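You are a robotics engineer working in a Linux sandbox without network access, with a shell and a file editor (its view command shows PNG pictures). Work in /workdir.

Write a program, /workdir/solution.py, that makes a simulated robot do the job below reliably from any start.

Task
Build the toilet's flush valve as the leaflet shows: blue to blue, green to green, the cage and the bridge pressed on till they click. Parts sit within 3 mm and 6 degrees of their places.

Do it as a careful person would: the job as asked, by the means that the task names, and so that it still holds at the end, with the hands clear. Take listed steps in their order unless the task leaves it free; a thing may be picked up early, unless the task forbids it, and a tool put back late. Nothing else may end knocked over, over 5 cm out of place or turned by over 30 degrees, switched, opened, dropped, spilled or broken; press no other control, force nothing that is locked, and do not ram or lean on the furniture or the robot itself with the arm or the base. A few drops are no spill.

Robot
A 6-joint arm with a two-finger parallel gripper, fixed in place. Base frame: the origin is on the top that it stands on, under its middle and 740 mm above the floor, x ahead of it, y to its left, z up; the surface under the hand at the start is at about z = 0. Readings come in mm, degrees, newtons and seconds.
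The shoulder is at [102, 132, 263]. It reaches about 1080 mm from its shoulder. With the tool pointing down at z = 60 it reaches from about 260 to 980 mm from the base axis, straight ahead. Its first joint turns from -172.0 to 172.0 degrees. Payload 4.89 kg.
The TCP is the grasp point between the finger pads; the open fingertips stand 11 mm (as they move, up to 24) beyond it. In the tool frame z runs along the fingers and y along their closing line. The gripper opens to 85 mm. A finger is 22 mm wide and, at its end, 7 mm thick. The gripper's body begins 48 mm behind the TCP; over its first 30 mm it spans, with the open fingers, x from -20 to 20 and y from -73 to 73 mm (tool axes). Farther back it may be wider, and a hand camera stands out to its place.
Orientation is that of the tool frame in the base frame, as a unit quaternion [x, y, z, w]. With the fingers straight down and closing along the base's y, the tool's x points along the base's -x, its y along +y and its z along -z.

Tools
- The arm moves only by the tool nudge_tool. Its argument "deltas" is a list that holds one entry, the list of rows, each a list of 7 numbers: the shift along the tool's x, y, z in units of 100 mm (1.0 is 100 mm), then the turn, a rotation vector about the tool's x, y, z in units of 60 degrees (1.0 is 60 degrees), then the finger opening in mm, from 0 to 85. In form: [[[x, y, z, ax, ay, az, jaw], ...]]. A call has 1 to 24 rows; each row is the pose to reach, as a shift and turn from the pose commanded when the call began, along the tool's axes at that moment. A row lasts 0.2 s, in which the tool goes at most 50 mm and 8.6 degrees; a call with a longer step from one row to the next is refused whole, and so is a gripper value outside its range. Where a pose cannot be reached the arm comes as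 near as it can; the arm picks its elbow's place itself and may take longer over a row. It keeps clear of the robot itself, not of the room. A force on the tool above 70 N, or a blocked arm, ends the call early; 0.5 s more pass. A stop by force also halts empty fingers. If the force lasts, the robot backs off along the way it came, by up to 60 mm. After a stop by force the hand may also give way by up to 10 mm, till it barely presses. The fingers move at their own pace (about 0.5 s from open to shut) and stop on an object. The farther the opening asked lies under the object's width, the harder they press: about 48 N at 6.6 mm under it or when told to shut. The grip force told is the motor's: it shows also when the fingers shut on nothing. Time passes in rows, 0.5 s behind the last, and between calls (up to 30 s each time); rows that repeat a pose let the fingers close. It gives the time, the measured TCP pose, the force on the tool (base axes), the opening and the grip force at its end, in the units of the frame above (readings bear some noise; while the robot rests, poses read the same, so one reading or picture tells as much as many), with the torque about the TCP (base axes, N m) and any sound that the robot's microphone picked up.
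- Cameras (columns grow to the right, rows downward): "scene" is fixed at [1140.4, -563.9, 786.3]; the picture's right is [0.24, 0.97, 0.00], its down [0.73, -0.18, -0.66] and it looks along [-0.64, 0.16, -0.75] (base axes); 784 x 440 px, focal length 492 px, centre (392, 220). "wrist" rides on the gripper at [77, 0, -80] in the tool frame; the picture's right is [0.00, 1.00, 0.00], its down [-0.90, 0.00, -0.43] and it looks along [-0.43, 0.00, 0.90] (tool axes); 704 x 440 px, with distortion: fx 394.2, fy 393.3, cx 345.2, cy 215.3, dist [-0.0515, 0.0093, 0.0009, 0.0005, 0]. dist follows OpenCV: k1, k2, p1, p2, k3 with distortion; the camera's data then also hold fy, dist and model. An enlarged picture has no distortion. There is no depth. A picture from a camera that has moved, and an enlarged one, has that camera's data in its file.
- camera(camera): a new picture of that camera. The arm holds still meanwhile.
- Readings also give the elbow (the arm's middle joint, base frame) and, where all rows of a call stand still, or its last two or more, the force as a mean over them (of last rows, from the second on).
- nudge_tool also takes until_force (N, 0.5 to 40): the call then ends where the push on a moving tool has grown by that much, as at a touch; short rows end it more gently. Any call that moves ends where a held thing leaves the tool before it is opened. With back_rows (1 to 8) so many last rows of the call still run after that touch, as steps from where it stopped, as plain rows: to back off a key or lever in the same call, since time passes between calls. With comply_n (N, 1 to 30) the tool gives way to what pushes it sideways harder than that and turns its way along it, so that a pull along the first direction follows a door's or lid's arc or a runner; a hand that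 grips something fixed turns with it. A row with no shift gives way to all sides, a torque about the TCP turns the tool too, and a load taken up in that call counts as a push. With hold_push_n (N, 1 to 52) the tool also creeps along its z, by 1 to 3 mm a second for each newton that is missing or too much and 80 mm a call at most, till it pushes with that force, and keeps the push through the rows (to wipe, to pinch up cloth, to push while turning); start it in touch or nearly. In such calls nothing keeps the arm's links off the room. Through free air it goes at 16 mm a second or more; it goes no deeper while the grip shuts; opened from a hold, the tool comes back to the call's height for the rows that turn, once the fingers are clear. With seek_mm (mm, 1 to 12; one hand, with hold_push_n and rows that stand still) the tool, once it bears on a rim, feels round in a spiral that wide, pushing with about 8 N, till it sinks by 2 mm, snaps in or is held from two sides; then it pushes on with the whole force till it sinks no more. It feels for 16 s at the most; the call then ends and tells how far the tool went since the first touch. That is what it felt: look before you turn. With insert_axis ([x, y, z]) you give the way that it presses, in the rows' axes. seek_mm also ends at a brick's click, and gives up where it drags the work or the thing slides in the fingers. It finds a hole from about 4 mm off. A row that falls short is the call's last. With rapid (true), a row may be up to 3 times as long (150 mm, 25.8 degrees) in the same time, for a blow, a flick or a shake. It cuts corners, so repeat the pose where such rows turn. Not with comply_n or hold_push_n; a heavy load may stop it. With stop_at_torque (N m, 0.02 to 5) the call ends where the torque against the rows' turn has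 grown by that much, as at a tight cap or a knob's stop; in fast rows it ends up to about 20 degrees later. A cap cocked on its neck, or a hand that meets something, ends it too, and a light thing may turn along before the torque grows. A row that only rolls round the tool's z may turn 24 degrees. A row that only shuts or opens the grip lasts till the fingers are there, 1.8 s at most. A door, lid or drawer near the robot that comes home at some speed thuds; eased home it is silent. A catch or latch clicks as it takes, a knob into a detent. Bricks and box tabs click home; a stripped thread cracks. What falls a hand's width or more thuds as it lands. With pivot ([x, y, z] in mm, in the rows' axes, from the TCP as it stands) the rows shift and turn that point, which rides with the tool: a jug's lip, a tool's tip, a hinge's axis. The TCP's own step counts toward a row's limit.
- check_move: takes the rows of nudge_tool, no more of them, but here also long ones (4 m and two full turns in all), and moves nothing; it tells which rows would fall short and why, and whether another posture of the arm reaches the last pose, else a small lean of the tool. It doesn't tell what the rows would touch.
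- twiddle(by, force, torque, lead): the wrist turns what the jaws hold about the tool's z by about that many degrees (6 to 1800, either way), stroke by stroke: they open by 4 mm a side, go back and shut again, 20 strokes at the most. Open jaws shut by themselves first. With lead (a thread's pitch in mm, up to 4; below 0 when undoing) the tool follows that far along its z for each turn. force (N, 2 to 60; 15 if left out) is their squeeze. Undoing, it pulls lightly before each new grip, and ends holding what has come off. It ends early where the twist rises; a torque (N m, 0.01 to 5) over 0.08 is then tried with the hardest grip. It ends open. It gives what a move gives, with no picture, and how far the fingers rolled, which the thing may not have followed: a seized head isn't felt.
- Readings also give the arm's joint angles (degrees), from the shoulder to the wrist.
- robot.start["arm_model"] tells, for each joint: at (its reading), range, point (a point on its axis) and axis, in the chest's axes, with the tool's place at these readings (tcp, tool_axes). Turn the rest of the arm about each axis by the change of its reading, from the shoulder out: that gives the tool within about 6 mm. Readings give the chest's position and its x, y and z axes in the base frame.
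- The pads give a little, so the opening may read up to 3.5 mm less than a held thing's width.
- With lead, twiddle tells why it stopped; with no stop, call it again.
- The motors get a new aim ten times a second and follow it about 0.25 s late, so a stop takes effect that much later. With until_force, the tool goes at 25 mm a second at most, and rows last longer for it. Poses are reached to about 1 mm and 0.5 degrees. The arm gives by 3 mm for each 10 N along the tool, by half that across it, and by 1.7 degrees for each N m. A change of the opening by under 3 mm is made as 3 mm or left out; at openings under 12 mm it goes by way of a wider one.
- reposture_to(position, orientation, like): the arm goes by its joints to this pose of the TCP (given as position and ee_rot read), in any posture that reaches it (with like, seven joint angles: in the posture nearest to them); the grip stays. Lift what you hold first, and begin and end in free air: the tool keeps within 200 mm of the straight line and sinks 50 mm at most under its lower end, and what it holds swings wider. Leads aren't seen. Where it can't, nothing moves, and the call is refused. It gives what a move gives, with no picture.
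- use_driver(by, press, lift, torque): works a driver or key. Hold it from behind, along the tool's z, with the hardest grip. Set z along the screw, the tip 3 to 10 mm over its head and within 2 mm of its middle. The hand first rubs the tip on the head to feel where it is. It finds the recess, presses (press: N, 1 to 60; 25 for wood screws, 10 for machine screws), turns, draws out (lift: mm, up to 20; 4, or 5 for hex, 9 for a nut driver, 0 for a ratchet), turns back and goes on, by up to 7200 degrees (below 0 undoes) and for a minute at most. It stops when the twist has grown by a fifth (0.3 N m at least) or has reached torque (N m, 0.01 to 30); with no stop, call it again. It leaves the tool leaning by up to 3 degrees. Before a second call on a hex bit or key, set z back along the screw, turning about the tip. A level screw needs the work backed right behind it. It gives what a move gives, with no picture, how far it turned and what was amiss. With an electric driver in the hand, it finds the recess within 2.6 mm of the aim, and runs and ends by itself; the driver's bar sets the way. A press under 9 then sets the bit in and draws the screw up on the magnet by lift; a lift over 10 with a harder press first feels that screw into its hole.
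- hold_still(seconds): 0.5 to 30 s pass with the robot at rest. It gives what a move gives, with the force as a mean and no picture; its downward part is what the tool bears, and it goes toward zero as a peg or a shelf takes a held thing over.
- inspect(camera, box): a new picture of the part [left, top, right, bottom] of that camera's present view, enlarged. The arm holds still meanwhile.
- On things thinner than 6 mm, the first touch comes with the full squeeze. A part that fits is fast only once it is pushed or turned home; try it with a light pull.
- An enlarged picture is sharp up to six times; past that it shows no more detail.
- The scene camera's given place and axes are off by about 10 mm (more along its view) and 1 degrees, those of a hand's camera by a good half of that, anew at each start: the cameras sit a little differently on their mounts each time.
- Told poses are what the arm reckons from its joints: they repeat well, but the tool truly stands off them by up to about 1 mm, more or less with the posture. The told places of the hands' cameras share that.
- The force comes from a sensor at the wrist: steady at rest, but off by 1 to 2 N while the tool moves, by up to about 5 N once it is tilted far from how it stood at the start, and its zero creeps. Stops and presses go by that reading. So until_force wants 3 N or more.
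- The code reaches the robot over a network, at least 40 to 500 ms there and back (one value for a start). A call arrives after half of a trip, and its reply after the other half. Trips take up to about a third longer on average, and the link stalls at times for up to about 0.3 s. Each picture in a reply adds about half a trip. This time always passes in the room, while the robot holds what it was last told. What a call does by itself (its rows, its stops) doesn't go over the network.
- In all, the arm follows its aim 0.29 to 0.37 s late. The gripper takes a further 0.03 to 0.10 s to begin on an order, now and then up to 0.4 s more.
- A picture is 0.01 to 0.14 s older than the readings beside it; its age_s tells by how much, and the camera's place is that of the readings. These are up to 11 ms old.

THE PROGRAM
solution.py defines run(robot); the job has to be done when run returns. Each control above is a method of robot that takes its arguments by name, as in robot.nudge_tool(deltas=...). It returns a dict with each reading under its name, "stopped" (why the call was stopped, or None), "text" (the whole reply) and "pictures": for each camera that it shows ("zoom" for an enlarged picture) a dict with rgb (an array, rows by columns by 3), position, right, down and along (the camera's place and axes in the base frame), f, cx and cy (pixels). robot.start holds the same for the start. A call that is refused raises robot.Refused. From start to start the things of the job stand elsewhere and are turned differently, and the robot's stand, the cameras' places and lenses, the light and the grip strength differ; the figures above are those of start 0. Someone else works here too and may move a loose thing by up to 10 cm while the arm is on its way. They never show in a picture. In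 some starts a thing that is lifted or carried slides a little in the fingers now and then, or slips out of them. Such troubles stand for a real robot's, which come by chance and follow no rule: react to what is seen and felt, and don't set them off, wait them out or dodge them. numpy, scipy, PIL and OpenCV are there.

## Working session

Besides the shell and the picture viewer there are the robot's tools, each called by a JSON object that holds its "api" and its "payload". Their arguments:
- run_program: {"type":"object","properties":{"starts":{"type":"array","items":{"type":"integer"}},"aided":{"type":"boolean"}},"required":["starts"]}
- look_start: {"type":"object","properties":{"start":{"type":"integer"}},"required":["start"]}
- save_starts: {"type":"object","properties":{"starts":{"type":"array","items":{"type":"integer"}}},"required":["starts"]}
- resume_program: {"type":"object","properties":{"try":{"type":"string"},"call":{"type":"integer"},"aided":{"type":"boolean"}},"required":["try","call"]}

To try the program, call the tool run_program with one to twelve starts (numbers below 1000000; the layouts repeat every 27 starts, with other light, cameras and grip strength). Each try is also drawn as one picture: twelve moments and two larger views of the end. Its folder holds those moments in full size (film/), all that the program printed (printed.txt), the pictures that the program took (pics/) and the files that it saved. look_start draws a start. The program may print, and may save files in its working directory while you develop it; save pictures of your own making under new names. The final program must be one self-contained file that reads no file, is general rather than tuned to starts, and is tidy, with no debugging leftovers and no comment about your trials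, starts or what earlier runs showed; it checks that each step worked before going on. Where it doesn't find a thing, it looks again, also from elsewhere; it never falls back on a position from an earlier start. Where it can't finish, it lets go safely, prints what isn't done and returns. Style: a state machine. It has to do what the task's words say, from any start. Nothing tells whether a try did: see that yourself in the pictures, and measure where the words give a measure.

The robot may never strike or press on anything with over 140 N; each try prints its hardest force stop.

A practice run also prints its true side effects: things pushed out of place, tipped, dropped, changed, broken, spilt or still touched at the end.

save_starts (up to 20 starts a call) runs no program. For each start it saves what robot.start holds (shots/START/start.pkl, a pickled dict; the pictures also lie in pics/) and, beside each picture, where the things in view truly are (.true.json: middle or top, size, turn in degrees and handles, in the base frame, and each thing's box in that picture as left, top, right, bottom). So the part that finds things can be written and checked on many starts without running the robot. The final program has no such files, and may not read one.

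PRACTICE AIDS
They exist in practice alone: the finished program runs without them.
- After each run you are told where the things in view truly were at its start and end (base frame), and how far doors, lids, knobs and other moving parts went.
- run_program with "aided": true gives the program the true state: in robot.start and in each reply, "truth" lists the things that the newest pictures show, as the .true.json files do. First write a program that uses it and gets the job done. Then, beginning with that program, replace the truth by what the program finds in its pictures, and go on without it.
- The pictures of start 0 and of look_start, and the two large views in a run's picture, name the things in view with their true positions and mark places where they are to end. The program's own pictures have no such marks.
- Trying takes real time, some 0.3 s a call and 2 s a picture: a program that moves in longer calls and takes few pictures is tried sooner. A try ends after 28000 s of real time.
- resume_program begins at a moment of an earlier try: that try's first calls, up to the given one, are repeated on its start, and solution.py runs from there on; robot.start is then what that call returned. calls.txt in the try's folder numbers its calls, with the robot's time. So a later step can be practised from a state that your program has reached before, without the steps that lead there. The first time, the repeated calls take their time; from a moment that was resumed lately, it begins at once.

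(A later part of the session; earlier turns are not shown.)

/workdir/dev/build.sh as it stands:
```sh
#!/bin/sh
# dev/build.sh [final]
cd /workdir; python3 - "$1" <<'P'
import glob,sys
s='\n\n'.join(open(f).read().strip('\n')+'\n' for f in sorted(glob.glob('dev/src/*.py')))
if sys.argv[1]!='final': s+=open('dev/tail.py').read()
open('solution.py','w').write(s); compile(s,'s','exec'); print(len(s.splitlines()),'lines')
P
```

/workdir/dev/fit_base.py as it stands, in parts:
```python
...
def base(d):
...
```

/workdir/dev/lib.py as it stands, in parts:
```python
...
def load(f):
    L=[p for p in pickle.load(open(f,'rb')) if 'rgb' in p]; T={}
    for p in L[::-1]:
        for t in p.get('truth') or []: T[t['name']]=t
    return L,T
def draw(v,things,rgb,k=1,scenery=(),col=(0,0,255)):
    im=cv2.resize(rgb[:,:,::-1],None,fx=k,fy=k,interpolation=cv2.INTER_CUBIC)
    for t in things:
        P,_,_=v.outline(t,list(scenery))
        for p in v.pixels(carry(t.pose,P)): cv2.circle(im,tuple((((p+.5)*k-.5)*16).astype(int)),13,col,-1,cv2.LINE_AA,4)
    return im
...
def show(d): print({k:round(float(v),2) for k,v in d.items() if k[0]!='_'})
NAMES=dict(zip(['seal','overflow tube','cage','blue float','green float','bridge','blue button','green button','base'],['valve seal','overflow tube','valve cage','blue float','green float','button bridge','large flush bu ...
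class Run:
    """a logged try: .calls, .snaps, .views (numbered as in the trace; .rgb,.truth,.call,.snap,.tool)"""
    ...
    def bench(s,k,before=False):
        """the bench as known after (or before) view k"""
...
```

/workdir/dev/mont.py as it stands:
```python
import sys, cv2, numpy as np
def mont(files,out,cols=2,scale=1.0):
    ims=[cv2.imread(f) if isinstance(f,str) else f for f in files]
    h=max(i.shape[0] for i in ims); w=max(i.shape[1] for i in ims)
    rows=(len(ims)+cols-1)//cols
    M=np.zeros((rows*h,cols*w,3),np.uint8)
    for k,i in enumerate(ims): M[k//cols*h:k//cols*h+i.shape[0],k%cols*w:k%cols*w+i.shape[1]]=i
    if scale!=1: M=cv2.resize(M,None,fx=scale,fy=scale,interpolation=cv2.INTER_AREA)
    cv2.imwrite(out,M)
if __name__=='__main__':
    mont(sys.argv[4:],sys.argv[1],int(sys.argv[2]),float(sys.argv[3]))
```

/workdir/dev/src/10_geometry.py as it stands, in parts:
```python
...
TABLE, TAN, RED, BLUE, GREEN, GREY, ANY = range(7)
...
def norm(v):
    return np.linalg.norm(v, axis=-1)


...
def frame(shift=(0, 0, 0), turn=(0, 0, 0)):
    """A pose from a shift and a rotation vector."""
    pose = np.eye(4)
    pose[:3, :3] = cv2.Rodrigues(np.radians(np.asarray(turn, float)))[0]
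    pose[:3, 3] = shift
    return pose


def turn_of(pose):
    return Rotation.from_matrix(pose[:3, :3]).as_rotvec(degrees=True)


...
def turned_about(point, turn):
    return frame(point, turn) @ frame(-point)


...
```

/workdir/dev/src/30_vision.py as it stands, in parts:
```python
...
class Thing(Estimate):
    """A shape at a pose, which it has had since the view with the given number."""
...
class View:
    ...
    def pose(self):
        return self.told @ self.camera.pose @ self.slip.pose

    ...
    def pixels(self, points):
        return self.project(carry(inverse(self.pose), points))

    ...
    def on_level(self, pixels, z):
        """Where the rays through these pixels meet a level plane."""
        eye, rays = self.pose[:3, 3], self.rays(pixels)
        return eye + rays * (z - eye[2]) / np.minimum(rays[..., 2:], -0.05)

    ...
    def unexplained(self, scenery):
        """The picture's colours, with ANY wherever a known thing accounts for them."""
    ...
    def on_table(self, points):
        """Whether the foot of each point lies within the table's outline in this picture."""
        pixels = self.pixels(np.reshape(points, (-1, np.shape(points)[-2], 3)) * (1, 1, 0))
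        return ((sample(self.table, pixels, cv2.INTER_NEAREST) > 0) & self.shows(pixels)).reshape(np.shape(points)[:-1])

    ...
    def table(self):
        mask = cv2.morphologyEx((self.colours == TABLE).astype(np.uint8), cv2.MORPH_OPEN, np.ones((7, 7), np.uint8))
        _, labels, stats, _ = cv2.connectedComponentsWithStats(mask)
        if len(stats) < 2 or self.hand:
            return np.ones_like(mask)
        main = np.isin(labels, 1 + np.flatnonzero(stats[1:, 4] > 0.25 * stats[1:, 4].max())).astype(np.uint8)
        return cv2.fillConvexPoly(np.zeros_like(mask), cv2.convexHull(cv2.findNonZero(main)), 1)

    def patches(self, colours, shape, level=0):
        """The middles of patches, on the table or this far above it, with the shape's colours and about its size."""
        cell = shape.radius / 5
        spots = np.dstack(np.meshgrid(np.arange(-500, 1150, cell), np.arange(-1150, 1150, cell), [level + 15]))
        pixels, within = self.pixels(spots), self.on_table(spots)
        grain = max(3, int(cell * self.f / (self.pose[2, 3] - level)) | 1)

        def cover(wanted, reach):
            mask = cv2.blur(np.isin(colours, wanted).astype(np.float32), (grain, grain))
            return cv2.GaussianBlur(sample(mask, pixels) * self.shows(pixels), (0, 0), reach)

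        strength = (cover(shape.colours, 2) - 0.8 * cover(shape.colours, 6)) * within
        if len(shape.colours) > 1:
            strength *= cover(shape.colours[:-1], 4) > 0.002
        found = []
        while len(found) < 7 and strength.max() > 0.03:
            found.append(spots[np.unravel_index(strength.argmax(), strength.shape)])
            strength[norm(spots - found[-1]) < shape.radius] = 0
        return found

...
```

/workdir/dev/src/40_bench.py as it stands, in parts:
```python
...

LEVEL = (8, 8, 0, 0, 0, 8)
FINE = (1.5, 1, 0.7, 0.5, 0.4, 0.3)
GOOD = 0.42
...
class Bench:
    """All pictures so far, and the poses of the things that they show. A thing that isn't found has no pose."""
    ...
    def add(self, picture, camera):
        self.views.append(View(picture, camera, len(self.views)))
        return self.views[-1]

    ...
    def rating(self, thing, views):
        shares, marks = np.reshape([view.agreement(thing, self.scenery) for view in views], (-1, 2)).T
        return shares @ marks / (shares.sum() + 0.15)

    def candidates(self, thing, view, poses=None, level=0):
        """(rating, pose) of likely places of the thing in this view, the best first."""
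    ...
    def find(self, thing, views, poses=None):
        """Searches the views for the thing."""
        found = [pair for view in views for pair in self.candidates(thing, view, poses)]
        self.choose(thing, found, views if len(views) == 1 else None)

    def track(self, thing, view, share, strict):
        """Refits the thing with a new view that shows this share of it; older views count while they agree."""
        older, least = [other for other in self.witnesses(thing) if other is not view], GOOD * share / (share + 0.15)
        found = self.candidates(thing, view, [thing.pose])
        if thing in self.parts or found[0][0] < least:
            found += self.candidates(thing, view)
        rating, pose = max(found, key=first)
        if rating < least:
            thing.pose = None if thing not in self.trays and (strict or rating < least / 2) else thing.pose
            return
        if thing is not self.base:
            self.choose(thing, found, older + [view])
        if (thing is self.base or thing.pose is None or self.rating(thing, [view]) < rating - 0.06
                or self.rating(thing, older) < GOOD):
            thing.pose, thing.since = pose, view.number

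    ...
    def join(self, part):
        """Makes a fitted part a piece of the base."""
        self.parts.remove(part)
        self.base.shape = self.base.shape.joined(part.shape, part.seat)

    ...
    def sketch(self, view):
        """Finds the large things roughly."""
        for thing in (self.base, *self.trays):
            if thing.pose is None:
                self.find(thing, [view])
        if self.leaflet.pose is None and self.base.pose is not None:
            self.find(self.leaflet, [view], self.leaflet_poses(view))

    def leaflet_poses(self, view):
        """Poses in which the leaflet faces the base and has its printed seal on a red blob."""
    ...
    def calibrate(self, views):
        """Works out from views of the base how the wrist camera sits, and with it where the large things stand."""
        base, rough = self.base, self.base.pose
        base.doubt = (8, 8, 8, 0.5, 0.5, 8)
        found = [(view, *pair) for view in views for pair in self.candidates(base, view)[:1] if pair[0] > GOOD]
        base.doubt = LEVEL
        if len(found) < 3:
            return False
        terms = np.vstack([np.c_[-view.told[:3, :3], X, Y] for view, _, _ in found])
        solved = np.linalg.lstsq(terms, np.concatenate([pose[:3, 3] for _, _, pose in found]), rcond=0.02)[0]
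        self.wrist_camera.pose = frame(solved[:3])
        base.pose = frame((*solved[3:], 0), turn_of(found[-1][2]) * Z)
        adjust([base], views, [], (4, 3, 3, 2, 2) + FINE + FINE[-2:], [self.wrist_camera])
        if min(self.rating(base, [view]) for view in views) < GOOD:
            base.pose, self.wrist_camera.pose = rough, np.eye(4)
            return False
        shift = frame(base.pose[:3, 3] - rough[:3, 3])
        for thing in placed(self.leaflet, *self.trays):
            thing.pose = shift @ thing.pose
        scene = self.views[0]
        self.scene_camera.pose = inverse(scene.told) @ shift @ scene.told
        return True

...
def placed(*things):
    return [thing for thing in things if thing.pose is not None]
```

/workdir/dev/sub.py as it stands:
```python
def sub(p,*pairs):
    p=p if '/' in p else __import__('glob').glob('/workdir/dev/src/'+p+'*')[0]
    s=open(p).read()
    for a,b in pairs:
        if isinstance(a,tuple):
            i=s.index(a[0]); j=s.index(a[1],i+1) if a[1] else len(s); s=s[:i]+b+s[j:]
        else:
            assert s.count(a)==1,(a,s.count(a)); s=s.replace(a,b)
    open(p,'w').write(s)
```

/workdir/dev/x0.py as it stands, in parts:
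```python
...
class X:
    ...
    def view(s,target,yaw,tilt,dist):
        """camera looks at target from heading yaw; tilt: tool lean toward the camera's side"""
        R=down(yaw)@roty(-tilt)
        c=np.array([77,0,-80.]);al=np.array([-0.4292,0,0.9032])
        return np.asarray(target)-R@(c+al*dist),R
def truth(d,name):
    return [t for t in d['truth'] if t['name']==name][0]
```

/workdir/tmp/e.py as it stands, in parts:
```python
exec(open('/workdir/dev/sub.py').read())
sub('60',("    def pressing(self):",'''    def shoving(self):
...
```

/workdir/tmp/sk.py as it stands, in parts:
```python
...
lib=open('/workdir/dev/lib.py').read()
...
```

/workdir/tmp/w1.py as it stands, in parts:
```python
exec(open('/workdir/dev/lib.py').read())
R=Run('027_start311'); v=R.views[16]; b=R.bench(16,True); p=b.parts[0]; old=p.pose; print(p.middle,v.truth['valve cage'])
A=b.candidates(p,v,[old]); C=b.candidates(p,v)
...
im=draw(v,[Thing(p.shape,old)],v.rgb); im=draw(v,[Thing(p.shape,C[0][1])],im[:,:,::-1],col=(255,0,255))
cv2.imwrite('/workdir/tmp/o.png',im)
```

```bash
cd /workdir && cat dev/src/20_models.py | sed -n 1,111p; cat > tmp/w2.py <<'E'
exec(open('/workdir/dev/lib.py').read())
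R=Run('027_start311'); v=R.views[16]; b=R.bench(16,True); p=b.parts[0]; old=p.pose
print(p.middle, p.pose[:3,2].round(2), v.truth['valve cage'])
print('leaflet', None if b.leaflet.pose is None else b.leaflet.pose[:3,3].round(), [ (k,t) for k,t in v.truth.items() if 'leaf' in k])
print('eye',v.pose[:3,3].round())
p.pose=None
col=v.unexplained(b.scenery)
print([s.round().tolist() for s in v.patches(col,p.shape)])
im=draw(v,placed(b.leaflet,*b.trays),v.rgb)
cv2.imwrite('/workdir/tmp/o.png',np.vstack([im,cv2.applyColorMap((col*36).astype(np.uint8),cv2.COLORMAP_JET)]))
E
python3 tmp/w2.py
```

```text
# ---------------------------------------------------------------- what things look like

ROD, ROD_TOP, TRAY_FLOOR = 58.0, 126.0, 4.0
PLATE, TRAY = np.array([85, 55, 10.5]), np.array([114.0, 134.0])
FLIP = frame(turn=180 * Y)
CAMERA = frame((76.87, 0, -79.8), -25.45 * Y) @ frame(turn=90 * Z)
BOARD = frame((0, -96.5, 3), 62 * X)
PRINTED_SEAL = carry(BOARD, (3, 233, 0))


def base_shape():
    shape = Shape().box(GREY, PLATE * (-1, -1, 0), PLATE).box(GREY, (-70, -8.75, 10.5), (70, 8.75, 17))
    shape.turned(GREY, [(32, 10.5), (32, 17.7), (24.4, 17.7)])
    shape.turned(GREY, [(24.4, 17.7), (24.4, 28.7), (23.4, 29.7), (14.5, 29.7)])
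    shape.turned(GREY, [(14.5, 29.7), (14.5, 35), (13.5, 36), (11.3, 36), (10.3, 35), (10.3, 12)])
    for side, colour, top in ((-1, BLUE, 40), (1, GREEN, 66)):
        shape.turned(GREY, [(4, 17), (4, 124), (2.8, ROD_TOP), (0, ROD_TOP)], side * ROD)
        shape.turned(colour, [(4, top - 6), (8.5, top - 6), (8.5, top), (4, top)], side * ROD)
        shape.box(colour, (side * 38, -47, 10.5), (side * 78, -33, 10.6))
    return shape


def seal_shape():
    return Shape().turned(RED, [(15, 0), (24, 0), (24, 9), (15, 9), (15, 0)])


def tube_shape():
    shape = Shape().turned(GREY, [(0, 0), (9, 0), (9, 13)])
    shape.turned(GREY, [(9, 13), (23, 13), (23, 17), (12, 17)])
    return shape.turned(GREY, [(12, 17), (12, 75), (11, 76), (9.3, 76), (9.3, 17), (0, 17)])


def cage_shape():
    shape = Shape().turned(GREY, [(25.5, 12), (25.5, 0), (28.5, 0), (28.5, 12)]).turned(ANY, [(28.5, 12), (28.5, 42)])
    return shape.turned(GREY, [(28.5, 42), (28.5, 86), (12.7, 86), (12.7, 82), (25.5, 82), (25.5, 42)])


def float_shape(colour):
    return Shape().turned(colour, [(6.5, 0), (19, 0), (19, 28), (6.5, 28), (4.5, 26), (4.5, 2), (6.5, 0)])


def bridge_shape():
    shape = Shape().box(GREY, (-65.6, -19, 0), (65.6, 19, 10))
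    shape.box(GREY, (-39.7, -19, 10), (39.7, 19, 36))
    shape.box(ANY, (-39.71, -19.01, 25.5), (39.71, 19.01, 36.01), edged=False)
    for side, colour, bore in ((-1, BLUE, 14.15), (1, GREEN, 10.1)):
        shape.box(colour, (side * 65.6, -19, 0), (side * 72, 19, 10))
        shape.ring(4.45, 10, side * ROD).ring(4.45, 0, side * ROD).ring(bore, 36, side * 20)
    return shape


def button_shape(colour, r, dot):
    shape = Shape(3).turned(colour, [(0, 0), (2.5, 0), (2.5, 14.5)])
    shape.turned(colour, [(2.5, 14.5), (r, 14.5), (r, 25.8)])
    shape.turned(ANY, [(r, 25.8), (r, 34.5)]).turned(GREY, [(r, 34.5), (dot, 35)])
    return shape.turned(colour, [(dot, 35), (0, 35)])


def tip_of(opening):
    """How far the fingertips stand beyond the TCP."""
    return -32.7 + 57 * np.sqrt(1 - (0.643 - (85 - opening) / 114) ** 2)


@cache
def hand_shape(opening):
    """The gripper and its camera, in the tool's frame."""
    tip, pad = tip_of(opening), opening / 2
    shape = Shape().turned(ANY, [(0, -82), (41, -82), (41, -200), (0, -200)])
    shape.box(ANY, (-21, -40, -90), (21, 40, -58)).box(ANY, (-56, -18, -116), (-30, 18, -70))
    shape.box(ANY, (30, -7, -120), (70, 7, -90)).box(ANY, (59, -15, -112), (99, 15, -75))
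    for side in (-1, 1):
        shape.box(ANY, (-11, side * pad, tip - 38), (11, side * (pad + 7.5), tip))
        shape.box(ANY, (-13.5, side * (pad + 5), tip - 50), (13.5, side * (pad + 15), tip - 18))
        shape.box(ANY, (-14, side * (pad + 5), tip - 58), (14, side * (pad + 22), tip - 37))
        shape.box(ANY, (-14, side * (pad + 5), -92), (14, side * max(pad + 31, 61), tip - 44))
        lean = np.degrees(np.arcsin((pad - 5.5) / 57.5))
        shape.box(ANY, (-19.5, -5, 0), (19.5, 5, 62), frame((0, side * 13.2, -77.5), -side * lean * X))
    return shape


def tray_shape():
    shape = Shape()
    for turn, (a, b) in itertools.product((0, 180), (TRAY, TRAY[::-1])):
        pose = frame(turn=(turn + 90 * (a > b)) * Z)
        shape.box(TAN, (a - 3.6, -b, TRAY_FLOOR), (a - 0.4, b, 14), pose, edged=False)
        for x, z in ((a - 3.6, 14), (a - 0.4, 14), (a - 0.4, 0)):
            shape.line(*carry(pose, [(x, 12 - b, z), (x, b - 12, z)]))
    return shape.box(TAN, (*-TRAY, 0), (*TRAY, TRAY_FLOOR), edged=False)


def with_body_holders(shape):
    shape.turned(TAN, [(24, 4), (24, 18), (10.8, 18), (10.8, 4)], -45, 69.5)
    return shape.turned(TAN, [(13.5, 4), (13.5, 9), (0, 9)], 45, -50)


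def with_top_holders(shape):
    shape.box(TAN, (-4.4, -21.5, 4), (80.2, 12.3, 21)).ring(3, 21, 15.4, -4.6).ring(3, 21, 60.4, -4.6)
    return shape.box(TAN, (35.2, 55.3, 4), (44.7, 114.7, 13)).box(TAN, (-35.2, 55.3, 4), (-44.7, 114.7, 13))


def leaflet_shape():
    shape = Shape().box(ANY, (-210, 0, -3), (210, 297, 0), BOARD).box(GREY, (-210, -92, 0), (210, 96.5, 3))
    return shape.line(*carry(BOARD, [(81, 13, 0), (188, 13, 0), (188, 82, 0), (81, 82, 0), (81, 13, 0)]))


def stand_shape():
    """The robot's own pedestal and mast."""
    shape = Shape().box(ANY, (-112, -217, 55), (152, 142, 102)).turned(ANY, [(100, 0), (100, 55)])
    return shape.turned(ANY, [(30, 100), (30, 500)], -75, -165)


[ 320.59 -367.6    30.13] [-0.37 -0.93 -0.02] {'name': 'valve cage', 'centre': [321.0, -369.0, 33.0], 'size': [57.0, 57.0, 86.0], 'yaw': 159.0, 'tilt': 90, 'foot_top_z': [-5.0, 70.0]}
leaflet None [('flush valve leaflet', {'name': 'flush valve leaflet', 'centre': [576.0, -452.0, 133.0], 'size': [420.0, 193.0, 265.0], 'yaw': -93.0, 'tilt': 0, 'foot_top_z': [0.0, 265.0]})]
eye [ 267. -491.  162.]
[[336.0, -335.0, 15.0], [346.0, -283.0, 15.0], [501.0, -428.0, 15.0], [326.0, 109.0, 15.0], [511.0, -376.0, 15.0], [1141.0, 109.0, 15.0], [522.0, -262.0, 15.0]]
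```

View /workdir/tmp/o.png

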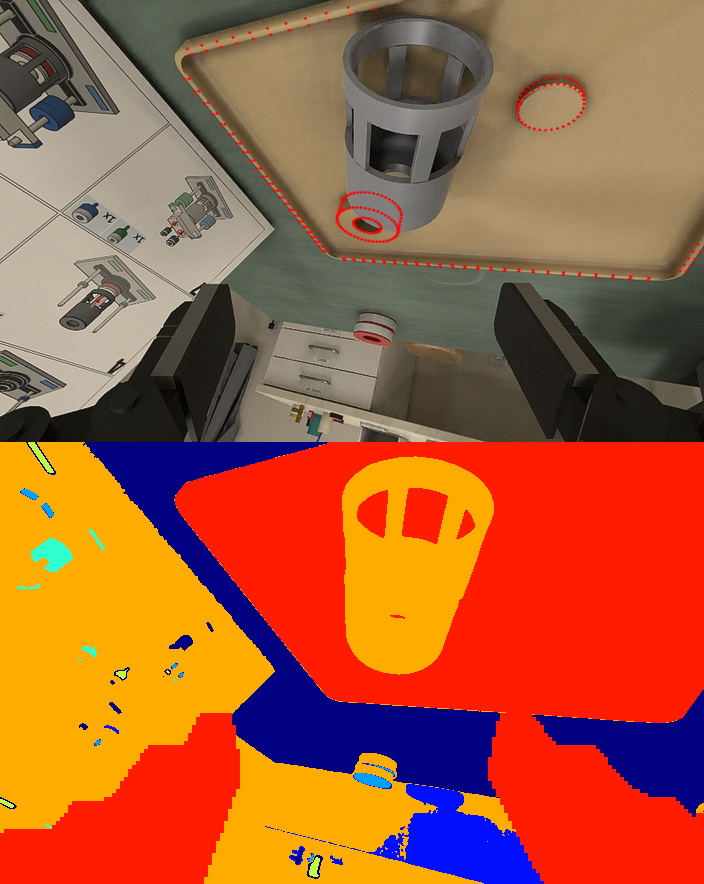

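```bash
cd /workdir && cat > tmp/w3.py <<'E'
exec(open('/workdir/dev/lib.py').read())
R=Run('027_start311')
ims=[]
for k,v in enumerate(R.views[:4]):
    print(k, v.size, v.told[:3,3].round())
    if v.size[0]==784: ims.append(v.rgb[:,:,::-1])
cv2.imwrite('/workdir/tmp/o.png',np.vstack(ims))
E
python3 tmp/w3.py; cat tmp/sk.py; cat dev/lib.py | head -80
```

```text
0 [784 440] [  -70. -1147.   730.]
1 [704 442] [ 126. -600.  346.]
2 [704 442] [ 198. -476.  345.]
3 [704 442] [ 322. -547.  346.]
import os
lib=open('/workdir/dev/lib.py').read()
if os.environ.get('OLD'): lib=lib.replace('/workdir/dev/src/','/workdir/keep/'+os.environ['OLD']+'/')
exec(lib)
bad=[];n=0
for d in sorted(glob.glob('/workdir/runs/019_*')+glob.glob('/workdir/runs/02[1-3]_*')):
    if not os.path.exists(d+'/log.pkl'): continue
    calls,snaps=pickle.load(open(d+'/log.pkl','rb')); x=next(x for x in snaps if x['state']=='take_stock')
    r=next(c[2] for c in calls if c[0]=='camera'); p=dict(r['pictures']['scene']); p['rgb']=cv2.imdecode(p['rgb'],1); del calls
    b=Bench(); b.sketch(b.add(p,b.scene_camera)); n+=1
    for t,P in [(b.base,[x['base']]),(b.leaflet,[x['leaflet']])]+[(t,x['trays']) for t in b.trays]:
        if t.pose is None: bad.append(f"{d[14:]}:{t.name}:none")
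        elif min([norm((t.pose-q)[:3,3]) for q in P if q is not None] or [0])>45: bad.append(f"{d[14:]}:{t.name}:WRONG")
print(n,*bad)
import sys,pickle,glob,time; sys.path.insert(0,'/workdir/dev')
for _f in sorted(glob.glob('/workdir/dev/src/*.py')): exec(compile(open(_f).read(),_f,'exec'))
from mont import mont
np.set_printoptions(precision=2,suppress=True,linewidth=200)
SETS=(0,1,2,3,4,6,8,10,11,13,16,18)
def load(f):
    L=[p for p in pickle.load(open(f,'rb')) if 'rgb' in p]; T={}
    for p in L[::-1]:
        for t in p.get('truth') or []: T[t['name']]=t
    return L,T
def draw(v,things,rgb,k=1,scenery=(),col=(0,0,255)):
    im=cv2.resize(rgb[:,:,::-1],None,fx=k,fy=k,interpolation=cv2.INTER_CUBIC)
    for t in things:
        P,_,_=v.outline(t,list(scenery))
        for p in v.pixels(carry(t.pose,P)): cv2.circle(im,tuple((((p+.5)*k-.5)*16).astype(int)),13,col,-1,cv2.LINE_AA,4)
    return im
def snap(v,t,mm=16):
    P,Tn,_=v.outline(t,[]); rel=inverse(v.pose)@t.pose; q=carry(rel,P); px=v.project(q); n=unit((v.project(carry(rel,P+.1*Tn))-px)[:,::-1]*(-1,1)); k=v.f/np.median(q[:,2])
    im=cv2.GaussianBlur(v.tone,(0,0),max(1,.4*k)); gx=cv2.Sobel(im,-1,1,0); gy=cv2.Sobel(im,-1,0,1); best=(-1,0,0); g=np.arange(-mm,mm+.1,.8)
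    for dx in g:
        q=px[None]+np.stack([dx+0*g,g],1)[:,None]*k
        s=np.minimum(norm(sample(gx,q)*n[None,:,:1]+sample(gy,q)*n[None,:,1:]),.5).mean(1); j=s.argmax()
        if s[j]>best[0]: best=(s[j],dx,g[j])
    return np.array([best[1],best[2],0])
def calibrated(s):
    L,T=load(f'/workdir/runs/008_start{s}/log.pkl'); cam,sc=Camera(),Camera(); V={p['name']:View(p,sc if 'scene' in p['name'] else cam,0) for p in L}
    for p in L: V[p['name']].rgb=p['rgb']; V[p['name']].jaw=p['grip']
    cam.pose,sc.pose,B=pickle.load(open('/workdir/tmp/cal.pkl','rb'))[s]
    return V,T,Thing(base_shape(),B)
def ortho(v,pose,hx,hy,k,step=20):
    x,y=np.meshgrid(np.arange(-hx,hx,1/k),np.arange(hy,-hy,-1/k)); im=sample(v.rgb,v.pixels(carry(pose,np.dstack([x,y,0*x]))),cv2.INTER_CUBIC)[:,:,::-1].copy()
    for a in range(-300,301,step):
        for b in range(-300,301,step): cv2.circle(im,(int((a+hx)*k),int((hy-b)*k)),2 if a and b else 3,(0,0,255),-1)
    return im
def fitdims(model,x0,sig,spans,dsig=3.):
    """model(dict)->list of (view,Thing); outlines must keep their point count"""
    keys=list(x0); x=np.array([x0[k] for k in keys],float); xi=x.copy(); s=np.array([sig.get(k,dsig) for k in keys],float)
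    for sp in spans:
        obs=[]
        for v,t in model(dict(zip(keys,x))):
            eye=carry(inverse(t.pose),v.pose[:3,3]); A,_=t.shape.outline(eye); P,Tn,_=v.outline(t,getattr(t,'scenery',[]))
            if len(P)<5: obs.append(None); continue
            from scipy.spatial import cKDTree
            idx=cKDTree(A).query(P)[1]; W=carry(t.pose,P); px=v.pixels(W); n=unit((v.pixels(carry(t.pose,P+.1*Tn))-px)[:,::-1]*(-1,1)); mm=np.median(norm(W-v.pose[:3,3]))/v.f
            o,w=v.edges(px,n,max(.9,sp/mm)); obs.append((idx,px,n,o*mm,w/max(sp,mm,.5)**2,mm,len(A)))
        J=[]
        for i in range(len(x)):
            y=x.copy(); y[i]+=1e-3; col=[]
            for (v,t),o in zip(model(dict(zip(keys,y))),obs):
                if o is None: continue
                A,_=t.shape.outline(carry(inverse(t.pose),v.pose[:3,3]))
                col.append(((v.pixels(carry(t.pose,A[o[0]]))-o[1])*o[2]).sum(1)*o[5]/1e-3 if len(A)==o[6] else 0*o[3])
            J.append(np.concatenate(col))
        J=np.array(J).T; r=np.concatenate([o[3] for o in obs if o]); w=np.concatenate([o[4] for o in obs if o])
        x=x+np.linalg.solve(J.T@(J*w[:,None])+np.diag(1/s**2),J.T@(w*r)-(x-xi)/s**2)
    return dict(zip(keys,x))
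def show(d): print({k:round(float(v),2) for k,v in d.items() if k[0]!='_'})
NAMES=dict(zip(['seal','overflow tube','cage','blue float','green float','bridge','blue button','green button','base'],['valve seal','overflow tube','valve cage','blue float','green float','button bridge','large flush button','small flush button','flush valve base']))
class Run:
    """a logged try: .calls, .snaps, .views (numbered as in the trace; .rgb,.truth,.call,.snap,.tool)"""
    def __init__(s,name):
        d=glob.glob(f'/workdir/runs/*{name}')[0] if '/' not in name else name; s.dir=d
        s.calls,s.snaps=pickle.load(open(d+'/log.pkl','rb')); s.cam,s.scam=Camera(),Camera(); s.views=[]; T={}; w=85
        first_call=max([x['call'] for x in s.snaps if x['state']=='survey'])
        start=max(i for i,c in enumerate(s.calls) if c[0]=='camera' and i<=first_call)
        for i,(n,kw,r) in enumerate(s.calls):
            if isinstance(r,str): continue
            w=r.get('grip_width',w); T=dict(T,**{t['name']:t for t in r.get('truth') or []})
            if n in('inspect','camera') and i>=start:
                p=dict(list(r['pictures'].values())[0]); p['rgb']=cv2.imdecode(p['rgb'],1)
                v=View(p,s.cam if n=='inspect' else s.scam,len(s.views)); v.rgb,v.truth,v.call,v.pic=p['rgb'],T,i,p
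                v.snap=next((x for x in s.snaps if x['call']>=i),s.snaps[-1])
                if n=='inspect': v.tool=v.told@inverse(CAMERA); v.hand=[Thing(hand_shape(round(w)),v.tool)]
                s.views.append(v)
        s.cam.pose,s.scam.pose=s.snaps[-1]['cam'],s.snaps[-1]['scam']
    def bench(s,k,before=False):
        """the bench as known after (or before) view k"""
        x=s.views[k].snap
        if before: x=[y for y in s.snaps if y['call']<s.views[k].call][-1]
        b=Bench(); b.wrist_camera,b.scene_camera,b.views,b.settled=s.cam,s.scam,s.views[:k+1],True
```

View /workdir/tmp/o.png

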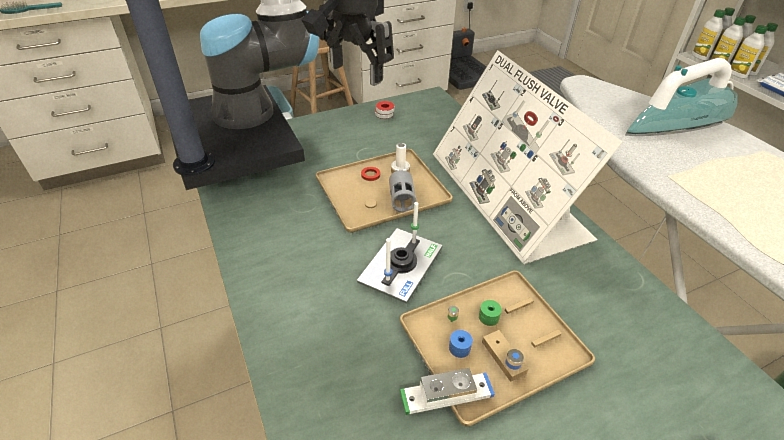

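```bash
cd /workdir && cat > tmp/w4.py <<'E'
exec(open('/workdir/dev/lib.py').read())
R=Run('027_start311')
for i,(n,kw,r) in enumerate(R.calls):
    if n!='camera': continue
    p=dict(r['pictures']['scene']); p['rgb']=cv2.imdecode(p['rgb'],1)
    b=Bench(); v=b.add(p,b.scene_camera); b.sketch(v)
    print(i,[None if t.pose is None else t.pose[:3,3].round().tolist() for t in (b.base,b.leaflet,*b.trays)])
    _, _, stats, middles = cv2.connectedComponentsWithStats((v.colours == RED).astype(np.uint8))
    print([(m.round().tolist(),int(s[4])) for m,s in zip(middles[1:],stats[1:]) if s[4]>3])
    P=b.leaflet_poses(v); C=b.candidates(b.leaflet,v,P) if P else []
    print(len(P),[(round(float(r),2),q[:3,3].round().tolist(),round(turn_of(q)[2])) for r,q in C[:4]])
im=draw(v,[Thing(b.leaflet.shape,C[0][1])],p['rgb'],2)
cv2.imwrite('/workdir/tmp/o.png',im[60:600,700:1400])
E
python3 tmp/w4.py
```

```text
1 [[224.0, -574.0, -0.0], None, [286.0, -799.0, -0.0], [290.0, -341.0, -0.0]]
[([384.0, 105.0], 144), ([530.0, 118.0], 100), ([370.0, 173.0], 176)]
70 [(0.43, [549.0, -478.0, -0.0], -93), (0.41, [549.0, -480.0, -0.0], -93), (0.41, [549.0, -480.0, -0.0], -93), (0.4, [549.0, -481.0, -0.0], -93)]
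4 [[225.0, -575.0, 0.0], None, [286.0, -799.0, -0.0], [291.0, -343.0, -0.0]]
[([385.0, 105.0], 142), ([530.0, 118.0], 99), ([370.0, 173.0], 178)]
70 [(0.44, [549.0, -478.0, -0.0], -92), (0.42, [549.0, -480.0, -0.0], -93), (0.41, [549.0, -480.0, -0.0], -93), (0.4, [549.0, -481.0, -0.0], -93)]
6 [[224.0, -574.0, -0.0], None, [290.0, -341.0, -0.0], [287.0, -799.0, -0.0]]
[([385.0, 105.0], 144), ([530.0, 118.0], 101), ([370.0, 173.0], 176)]
70 [(0.43, [549.0, -478.0, -0.0], -92), (0.41, [549.0, -480.0, -0.0], -93), (0.4, [549.0, -481.0, -0.0], -93), (0.39, [549.0, -481.0, -0.0], -93)]
73 [[224.0, -575.0, 0.0], None, [286.0, -799.0, -0.0], [291.0, -342.0, -0.0]]
[([385.0, 105.0], 144), ([530.0, 118.0], 99), ([402.0, 261.0], 99)]
84 [(0.43, [549.0, -478.0, -0.0], -92), (0.42, [549.0, -480.0, -0.0], -93), (0.4, [549.0, -481.0, -0.0], -93), (0.4, [549.0, -481.0, -0.0], -93)]
```

View /workdir/tmp/o.png

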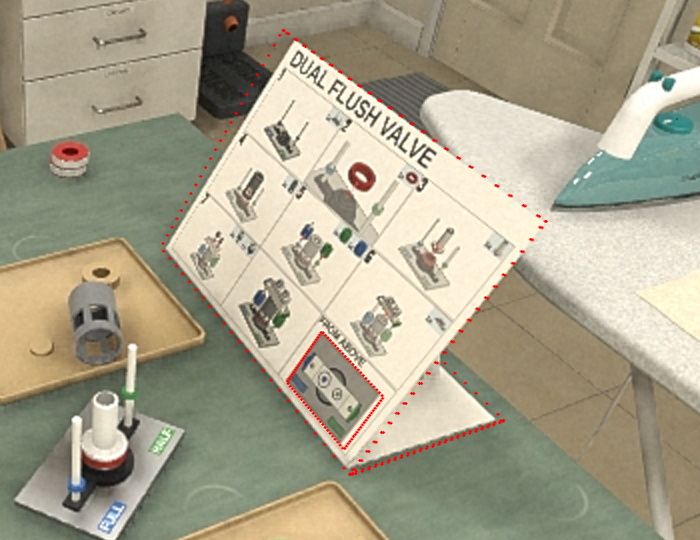

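```bash
cd /workdir && ls runs | awk -F_ '{print $1}' | sort | uniq -c | tr '\n' ' '; ls shots 2>/dev/null | wc -l; cat > tmp/lf.py <<'E'
exec(open('/workdir/dev/lib.py').read())
part=int(sys.argv[1])
D=sorted(glob.glob('/workdir/runs/019_*')+glob.glob('/workdir/runs/02[1-7]_*'))
for d in D[part::2]:
    if not os.path.exists(d+'/log.pkl'): continue
    calls,snaps=pickle.load(open(d+'/log.pkl','rb'))
    r=next(c[2] for c in calls if c[0]=='camera'); p=dict(r['pictures']['scene']); p['rgb']=cv2.imdecode(p['rgb'],1)
    T=next((t for c in calls if not isinstance(c[2],str) for t in c[2].get('truth') or [] if 'leaflet' in t['name']),None); del calls
    if T is None: continue
    b=Bench(); v=b.add(p,b.scene_camera)
    for t in (b.base,*b.trays): b.find(t,[v])
    if b.base.pose is None: print(d[14:],'nobase'); continue
    P=b.leaflet_poses(v); out=[]
    for doubt in (LEVEL,(8,8,8,0,0,8)):
        b.leaflet.doubt=doubt
        C=b.candidates(b.leaflet,v,P) if P else []
        ok=lambda q: norm(q[:2,3]-T['centre'][:2])<70 and abs((turn_of(q)[2]-T['yaw']+180)%360-180)<6
        g=max([(r,q[2,3]) for r,q in C if ok(q)] or [(0,0)]); out+=[f"true {g[0]:.2f} z{g[1]:4.0f} false {max([r for r,q in C if not ok(q)] or [0]):.2f}"]
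    print(f"{d[14:]:14}",' | '.join(out),flush=True)
E
sed -i '1i import os' tmp/lf.py; (timeout 560 python3 tmp/lf.py 0 > tmp/lf0.txt 2>&1 &  timeout 560 python3 tmp/lf.py 1 > tmp/lf1.txt 2>&1; wait); cat tmp/lf0.txt tmp/lf1.txt | sort -k3 | awk '{print}' | head -24; cat tmp/lf0.txt tmp/lf1.txt | wc -l
```

```text
      1 002       1 003       4 004       1 005       1 006      12 008       2 009       1 010       1 011       2 012       2 013       3 014       1 015      12 016      12 017       2 018      12 019       1 020       9 021       2 022       4 023      10 024       9 025      12 026       8 027 20
027_start311   true 0.43 z  -0 false 0.32 | true 0.63 z -14 false 0.32
019_start31    true 0.47 z   0 false 0.37 | true 0.56 z -14 false 0.37
021_start33    true 0.48 z  -0 false 0.34 | true 0.65 z -13 false 0.35
021_start27    true 0.49 z   0 false 0.40 | true 0.56 z -25 false 0.40
027_start309   true 0.49 z   0 false 0.40 | true 0.63 z  29 false 0.38
022_start148   true 0.52 z   0 false 0.36 | true 0.60 z  10 false 0.37
019_start34    true 0.53 z   0 false 0.34 | true 0.61 z  12 false 0.36
025_start52    true 0.53 z  -0 false 0.34 | true 0.65 z -18 false 0.35
026_start300   true 0.53 z  -0 false 0.38 | true 0.67 z -10 false 0.35
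025_start50    true 0.54 z   0 false 0.36 | true 0.59 z  -6 false 0.33
019_start19    true 0.54 z  -0 false 0.32 | true 0.66 z  -8 false 0.32
023_start256   true 0.55 z   0 false 0.38 | true 0.64 z  14 false 0.38
026_start299   true 0.55 z   0 false 0.43 | true 0.61 z  13 false 0.43
019_start40    true 0.55 z   0 false 0.46 | true 0.60 z  17 false 0.47
021_start35    true 0.56 z   0 false 0.37 | true 0.66 z -14 false 0.39
027_start299   true 0.56 z   0 false 0.43 | true 0.61 z  13 false 0.43
026_start305   true 0.56 z   0 false 0.47 | true 0.67 z  14 false 0.48
025_start39    true 0.58 z   0 false 0.36 | true 0.67 z   8 false 0.36
019_start43    true 0.58 z   0 false 0.36 | true 0.69 z   7 false 0.36
021_start70    true 0.58 z   0 false 0.44 | true 0.62 z  14 false 0.44
027_start310   true 0.58 z  -0 false 0.45 | true 0.61 z  -4 false 0.43
019_start17    true 0.59 z   0 false 0.49 | true 0.63 z  13 false 0.47
027_start312   true 0.60 z   0 false 0.41 | true 0.61 z   5 false 0.41
023_start88    true 0.60 z  -0 false 0.37 | true 0.65 z -14 false 0.37
56
```

```bash
cd /workdir && cat tmp/lf0.txt tmp/lf1.txt | sed 's/.*| //' | sed 's/z *[-0-9]*//' | awk '{print $2}' | sort | head -8 | tr '\n' ' '; echo; cat tmp/lf0.txt tmp/lf1.txt | awk '{print $NF}' | sort -r | head -8 | tr '\n' ' '; grep -h -v '|' tmp/lf0.txt tmp/lf1.txt; cat tmp/stock.py; cat tmp/refind.py
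```

```text
0.56 0.56 0.59 0.60 0.60 0.61 0.61 0.61 
0.49 0.48 0.47 0.47 0.45 0.45 0.44 0.43 exec(open('/workdir/dev/lib.py').read())
# offline repeat of take_stock's part search
for d in sys.argv[1:]:
    R=Run(d); x=[x for x in R.snaps if x['state']=='take_stock'][-1]; k=max(v.number for v in R.views if v.call<=x['call'])
    b=R.bench(k); T=R.views[k].truth; t0=time.time()
    for p in b.parts: p.set_down(None,0)
    for part in sorted(b.parts, key=lambda part: (GREY in part.shape.colours, -part.height)): b.find(part,b.views[-3:])
    out=[]; low=[]
    for p in b.parts:
        t=T.get(NAMES[p.name]); P=p.pose
        if P is None: out.append(p.name+' none'); continue
        low.append(round(b.rating(p,b.witnesses(p)),2))
        if t:
            e=carry(P,p.shape.middle)-t['centre']; a=angle(P[:3,2],Z)
            if norm(e)>3 or abs(min(a,180-a)-min(t['tilt'],180-t['tilt']))>6: out.append(f"{p.name} {np.round(e)} t{a:.0f}/{t['tilt']}")
    print(d,out,*low,f'{time.time()-t0:.0f}s',flush=True); del R,b
# offline: can base / parts be found from scratch in single wrist views?  usage: refind.py k n
import os
lib=open('/workdir/dev/lib.py').read()
if os.environ.get('OLD'): lib=lib.replace('/workdir/dev/src/','/workdir/keep/'+os.environ['OLD']+'/')
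exec(lib)
import collections
D=sorted(glob.glob('/workdir/runs/019_*')+glob.glob('/workdir/runs/02[1-3]_*')); D=[d for d in D if os.path.exists(d+'/log.pkl')]
tot=collections.Counter(); miss=[]
for d in D[int(sys.argv[1])::int(sys.argv[2])]:
    R=Run(d); ks=[k for k,v in enumerate(R.views) if v.hand and v.snap['state'] in('calibrate','check','take_stock','search') and v.snap['base'] is not None]
    for k in ks:
        try: b=R.bench(max(k,5))
        except Exception: continue
        v=R.views[k]
        things=[b.base] if v.snap['state'] in('calibrate','check') else [p for p in b.parts if p.pose is not None]
        for t in things:
            share,mark=v.agreement(t,b.scenery)
            if share<.5 or mark<.5: continue
            true=t.pose; mid=t.middle; t.pose=None; C=b.candidates(t,v); t.pose=true
            ok=bool(C) and C[0][0]>GOOD and norm(carry(C[0][1],t.shape.middle)-mid)<6
            kind=(t.name=='base' and v.snap['state']) or 'part'; tot[kind]+=1; tot[kind+' miss']+=not ok
            if not ok: miss.append(f"{d[14:].replace('_start','/')}:{k}:{t.name.replace(' ','_')}")
    del R
print(dict(tot)); print(*miss)
```

```bash
cd /workdir && cat > tmp/e1.py <<'E'
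exec(open('/workdir/dev/sub.py').read())
sub('30',("""        pixels, within = self.pixels(spots), self.on_table(spots)
""","""        pixels, within = self.pixels(spots), self.on_table(spots)
        if self.hand:
            within &= norm(spots - self.pose[:3, 3]) < 620
"""))
sub('40',("LEVEL = (8, 8, 0, 0, 0, 8)\n","LEVEL, AFLOAT = (8, 8, 0, 0, 0, 8), (8, 8, 8, 0.5, 0.5, 8)\n"),
("        base.doubt = (8, 8, 8, 0.5, 0.5, 8)\n","        base.doubt = AFLOAT\n"),
("""        if thing in self.parts or found[0][0] < least:
            found += self.candidates(thing, view)
""","""        if thing in self.parts or found[0][0] < least:
            found += self.candidates(thing, view, [turned_about(thing.middle, 180 * Z) @ thing.pose])
            found += self.candidates(thing, view)
"""),
("""            self.find(self.leaflet, [view], self.leaflet_poses(view))
""","""            self.spot_leaflet(view)

    def spot_leaflet(self, view):
        \"\"\"Fits the leaflet at a free height, as the camera's distance is unsure, and then stands it on the table.\"\"\"
        self.leaflet.doubt = AFLOAT
        found = self.candidates(self.leaflet, view, self.leaflet_poses(view))
        self.leaflet.doubt = LEVEL
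        if found and found[0][0] > GOOD + 0.08:
            pose, foot = found[0][1], found[0][1][:3, 3]
            self.leaflet.pose = frame(view.on_level(view.pixels(foot), 0), turn_of(pose) * Z)
"""))
E
python3 tmp/e1.py; python3 tmp/w1.py; cat >> tmp/w1.py <<'E'
b.track(p,v,0.9,True); print(p.middle,p.pose[:3,2],b.rating(p,[v]))
E
python3 tmp/w1.py | tail -1; grep -n "def turn_of" -A4 dev/src/10_geometry.py
```

```text
[ 320.59 -367.6    30.13] {'name': 'valve cage', 'centre': [321.0, -369.0, 33.0], 'size': [57.0, 57.0, 86.0], 'yaw': 159.0, 'tilt': 90, 'foot_top_z': [-5.0, 70.0]}
[(0.41, [321.0, -368.0, 31.0], 92), (0.61, [321.0, -368.0, 32.0], 90), (0.3, [333.0, -335.0, 35.0], 90), (0.3, [493.0, -421.0, 27.0], 90), (0.27, [512.0, -320.0, 30.0], 92), (0.26, [542.0, -249.0, 29.0], 90), (0.25, [494.0, -414.0, 31.0], 86)]
[ 320.48 -368.59   32.44] [ 0.35  0.94 -0.01] 0.5999207316192998
44:def turn_of(pose):
45-    return Rotation.from_matrix(pose[:3, :3]).as_rotvec(degrees=True)
46-
47-
48-def inverse(pose):
```

```bash
cd /workdir && cat > tmp/e1.py <<'E'
exec(open('/workdir/dev/sub.py').read())
sub('40',("""            found += self.candidates(thing, view, [turned_about(thing.middle, 180 * Z) @ thing.pose])
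""",""),
("""        found = self.candidates(thing, view, [thing.pose])
        if thing in self.parts or""","""        end_for_end = [turned_about(thing.middle, 180 * Z) @ thing.pose] * (thing in self.parts)
        found = self.candidates(thing, view, [thing.pose] + end_for_end)
        if thing in self.parts or"""),
("""            pose, foot = found[0][1], found[0][1][:3, 3]
            self.leaflet.pose = frame(view.on_level(view.pixels(foot), 0), turn_of(pose) * Z)
""","""            pose = found[0][1]
            self.leaflet.pose = frame(view.on_level(view.pixels(pose[:3, 3]), 0), turn_of(pose) * Z)
"""))
E
python3 tmp/e1.py; python3 tmp/w1.py | tail -1; sed -i "s#glob.glob('/workdir/runs/02\[1-3\]_\*')#glob.glob('/workdir/runs/02[1-7]_*')#" tmp/sk.py; (timeout 570 python3 tmp/sk.py > tmp/sk.txt 2>&1 & timeout 570 python3 tmp/refind.py 0 8 > tmp/rf.txt 2>&1; wait); cat tmp/sk.txt tmp/rf.txt; awk 'length>120{print FILENAME": "FNR}' dev/src/*.py
```

```text
[ 320.48 -368.59   32.44] [ 0.35  0.94 -0.01] 0.5999207316192998
56 021_start29:tray:none 021_start33:tray:WRONG 021_start70:leaflet:WRONG 027_start309:base:WRONG 027_start309:leaflet:WRONG 027_start309:tray:WRONG
{'calibrate': 12, 'calibrate miss': 0, 'part': 35, 'part miss': 0, 'check': 29, 'check miss': 0}
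```

```bash
cd /workdir && grep -n "spot_leaflet\|end_for_end\|< 620" dev/src/*.py && cat > tmp/sk2.py <<'E'
import os
lib=open('/workdir/dev/lib.py').read()
if os.environ.get('OLD'): lib=lib.replace('/workdir/dev/src/','/workdir/keep/'+os.environ['OLD']+'/')
exec(lib)
for n in ('021_start29','021_start33','021_start70','027_start309'):
    d='/workdir/runs/'+n
    calls,snaps=pickle.load(open(d+'/log.pkl','rb')); x=next(x for x in snaps if x['state']=='take_stock')
    r=next(c[2] for c in calls if c[0]=='camera'); p=dict(r['pictures']['scene']); p['rgb']=cv2.imdecode(p['rgb'],1); del calls
    b=Bench(); b.sketch(b.add(p,b.scene_camera)); out=[]
    for t,P in [(b.base,[x['base']]),(b.leaflet,[x['leaflet']])]+[(t,x['trays']) for t in b.trays]:
        out.append((t.name,None if t.pose is None else min([(t.pose-q)[:2,3] for q in P if q is not None],key=norm).round().tolist()))
    print(n,out)
E
python3 tmp/sk2.py; echo OLD; OLD=src027 python3 tmp/sk2.py
```

```text
dev/src/30_vision.py:211:            within &= norm(spots - self.pose[:3, 3]) < 620
dev/src/40_bench.py:158:        end_for_end = [turned_about(thing.middle, 180 * Z) @ thing.pose] * (thing in self.parts)
dev/src/40_bench.py:159:        found = self.candidates(thing, view, [thing.pose] + end_for_end)
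dev/src/40_bench.py:244:            self.spot_leaflet(view)
dev/src/40_bench.py:246:    def spot_leaflet(self, view):
OLDTraceback (most recent call last):
  File "/workdir/tmp/sk2.py", line 11, in <module>
    out.append((t.name,None if t.pose is None else min([(t.pose-q)[:2,3] for q in P if q is not None],key=norm).round().tolist()))
                                                   ~~~^^^^^^^^^^^^^^^^^^^^^^^^^^^^^^^^^^^^^^^^^^^^^^^^^^^^^^^^^
ValueError: min() iterable argument is empty
Traceback (most recent call last):
  File "/workdir/tmp/sk2.py", line 11, in <module>
    out.append((t.name,None if t.pose is None else min([(t.pose-q)[:2,3] for q in P if q is not None],key=norm).round().tolist()))
                                                   ~~~^^^^^^^^^^^^^^^^^^^^^^^^^^^^^^^^^^^^^^^^^^^^^^^^^^^^^^^^^
ValueError: min() iterable argument is empty
```

```bash
cd /workdir && sed -i 's/for q in P if q is not None\],key=norm)/for q in P if q is not None] or [np.full(2,999)],key=norm)/' tmp/sk2.py; python3 tmp/sk2.py; echo OLD; OLD=src027 python3 tmp/sk2.py
```

```text
021_start29 [('base', [-17.0, 4.0]), ('leaflet', [-22.0, 1.0]), ('tray', [999, 999]), ('tray', None)]
021_start33 [('base', [-18.0, -30.0]), ('leaflet', [-28.0, -31.0]), ('tray', [-24.0, -25.0]), ('tray', [-18.0, -54.0])]
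021_start70 [('base', [31.0, 26.0]), ('leaflet', [39.0, 24.0]), ('tray', [22.0, 21.0]), ('tray', [32.0, 25.0])]
027_start309 [('base', [31.0, 48.0]), ('leaflet', [42.0, 54.0]), ('tray', [22.0, 51.0]), ('tray', [22.0, 23.0])]
OLD
021_start29 [('base', [-17.0, 4.0]), ('leaflet', [-19.0, 1.0]), ('tray', [999, 999]), ('tray', None)]
021_start33 [('base', [-18.0, -30.0]), ('leaflet', [-26.0, -34.0]), ('tray', [-24.0, -25.0]), ('tray', [-18.0, -54.0])]
021_start70 [('base', [31.0, 26.0]), ('leaflet', [32.0, 20.0]), ('tray', [22.0, 21.0]), ('tray', [32.0, 25.0])]
027_start309 [('base', [31.0, 48.0]), ('leaflet', [31.0, 45.0]), ('tray', [22.0, 51.0]), ('tray', [22.0, 23.0])]
```

```bash
cd /workdir && sh dev/build.sh && mkdir -p keep/src028 && cp dev/src/*.py keep/src028/
python3 -c "import ast;ast.parse(open('solution.py').read())" && cat tmp/sum.sh && du -sh runs && df -h /workdir | tail -1
```

```text
2052 lines
#!/bin/sh
for d in runs/$1_start*; do echo "== ${d#*start}: $(grep -v '^      ' $d/trace.txt | awk '{print $4}' | grep -v 'decide\|lift' | sed 's/survey/Sv/;s/calibrate/Ca/;s/take_stock/Ts/;s/approach/a/;s/grasp/g/;s/bring/b/;s/align/l/;s/insert/i/;s/release/r/;s/check/c/;s/tick_off/|/;s/press/p/;s/search/S/' | tr '\n' ' ' | sed 's/a g b l l i r p c |/+/g;s/a g b l i r p c |/+/g;s/a g b l l i r c |/+/g;s/a g b l i r c |/+/g')"; grep "thud\|REFUSED\|LOST\|Error" $d/trace.txt | cut -c1-120 | head -5; done
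2.8G	runs
/dev/vda        252G  4.3G   77G   6% /
```

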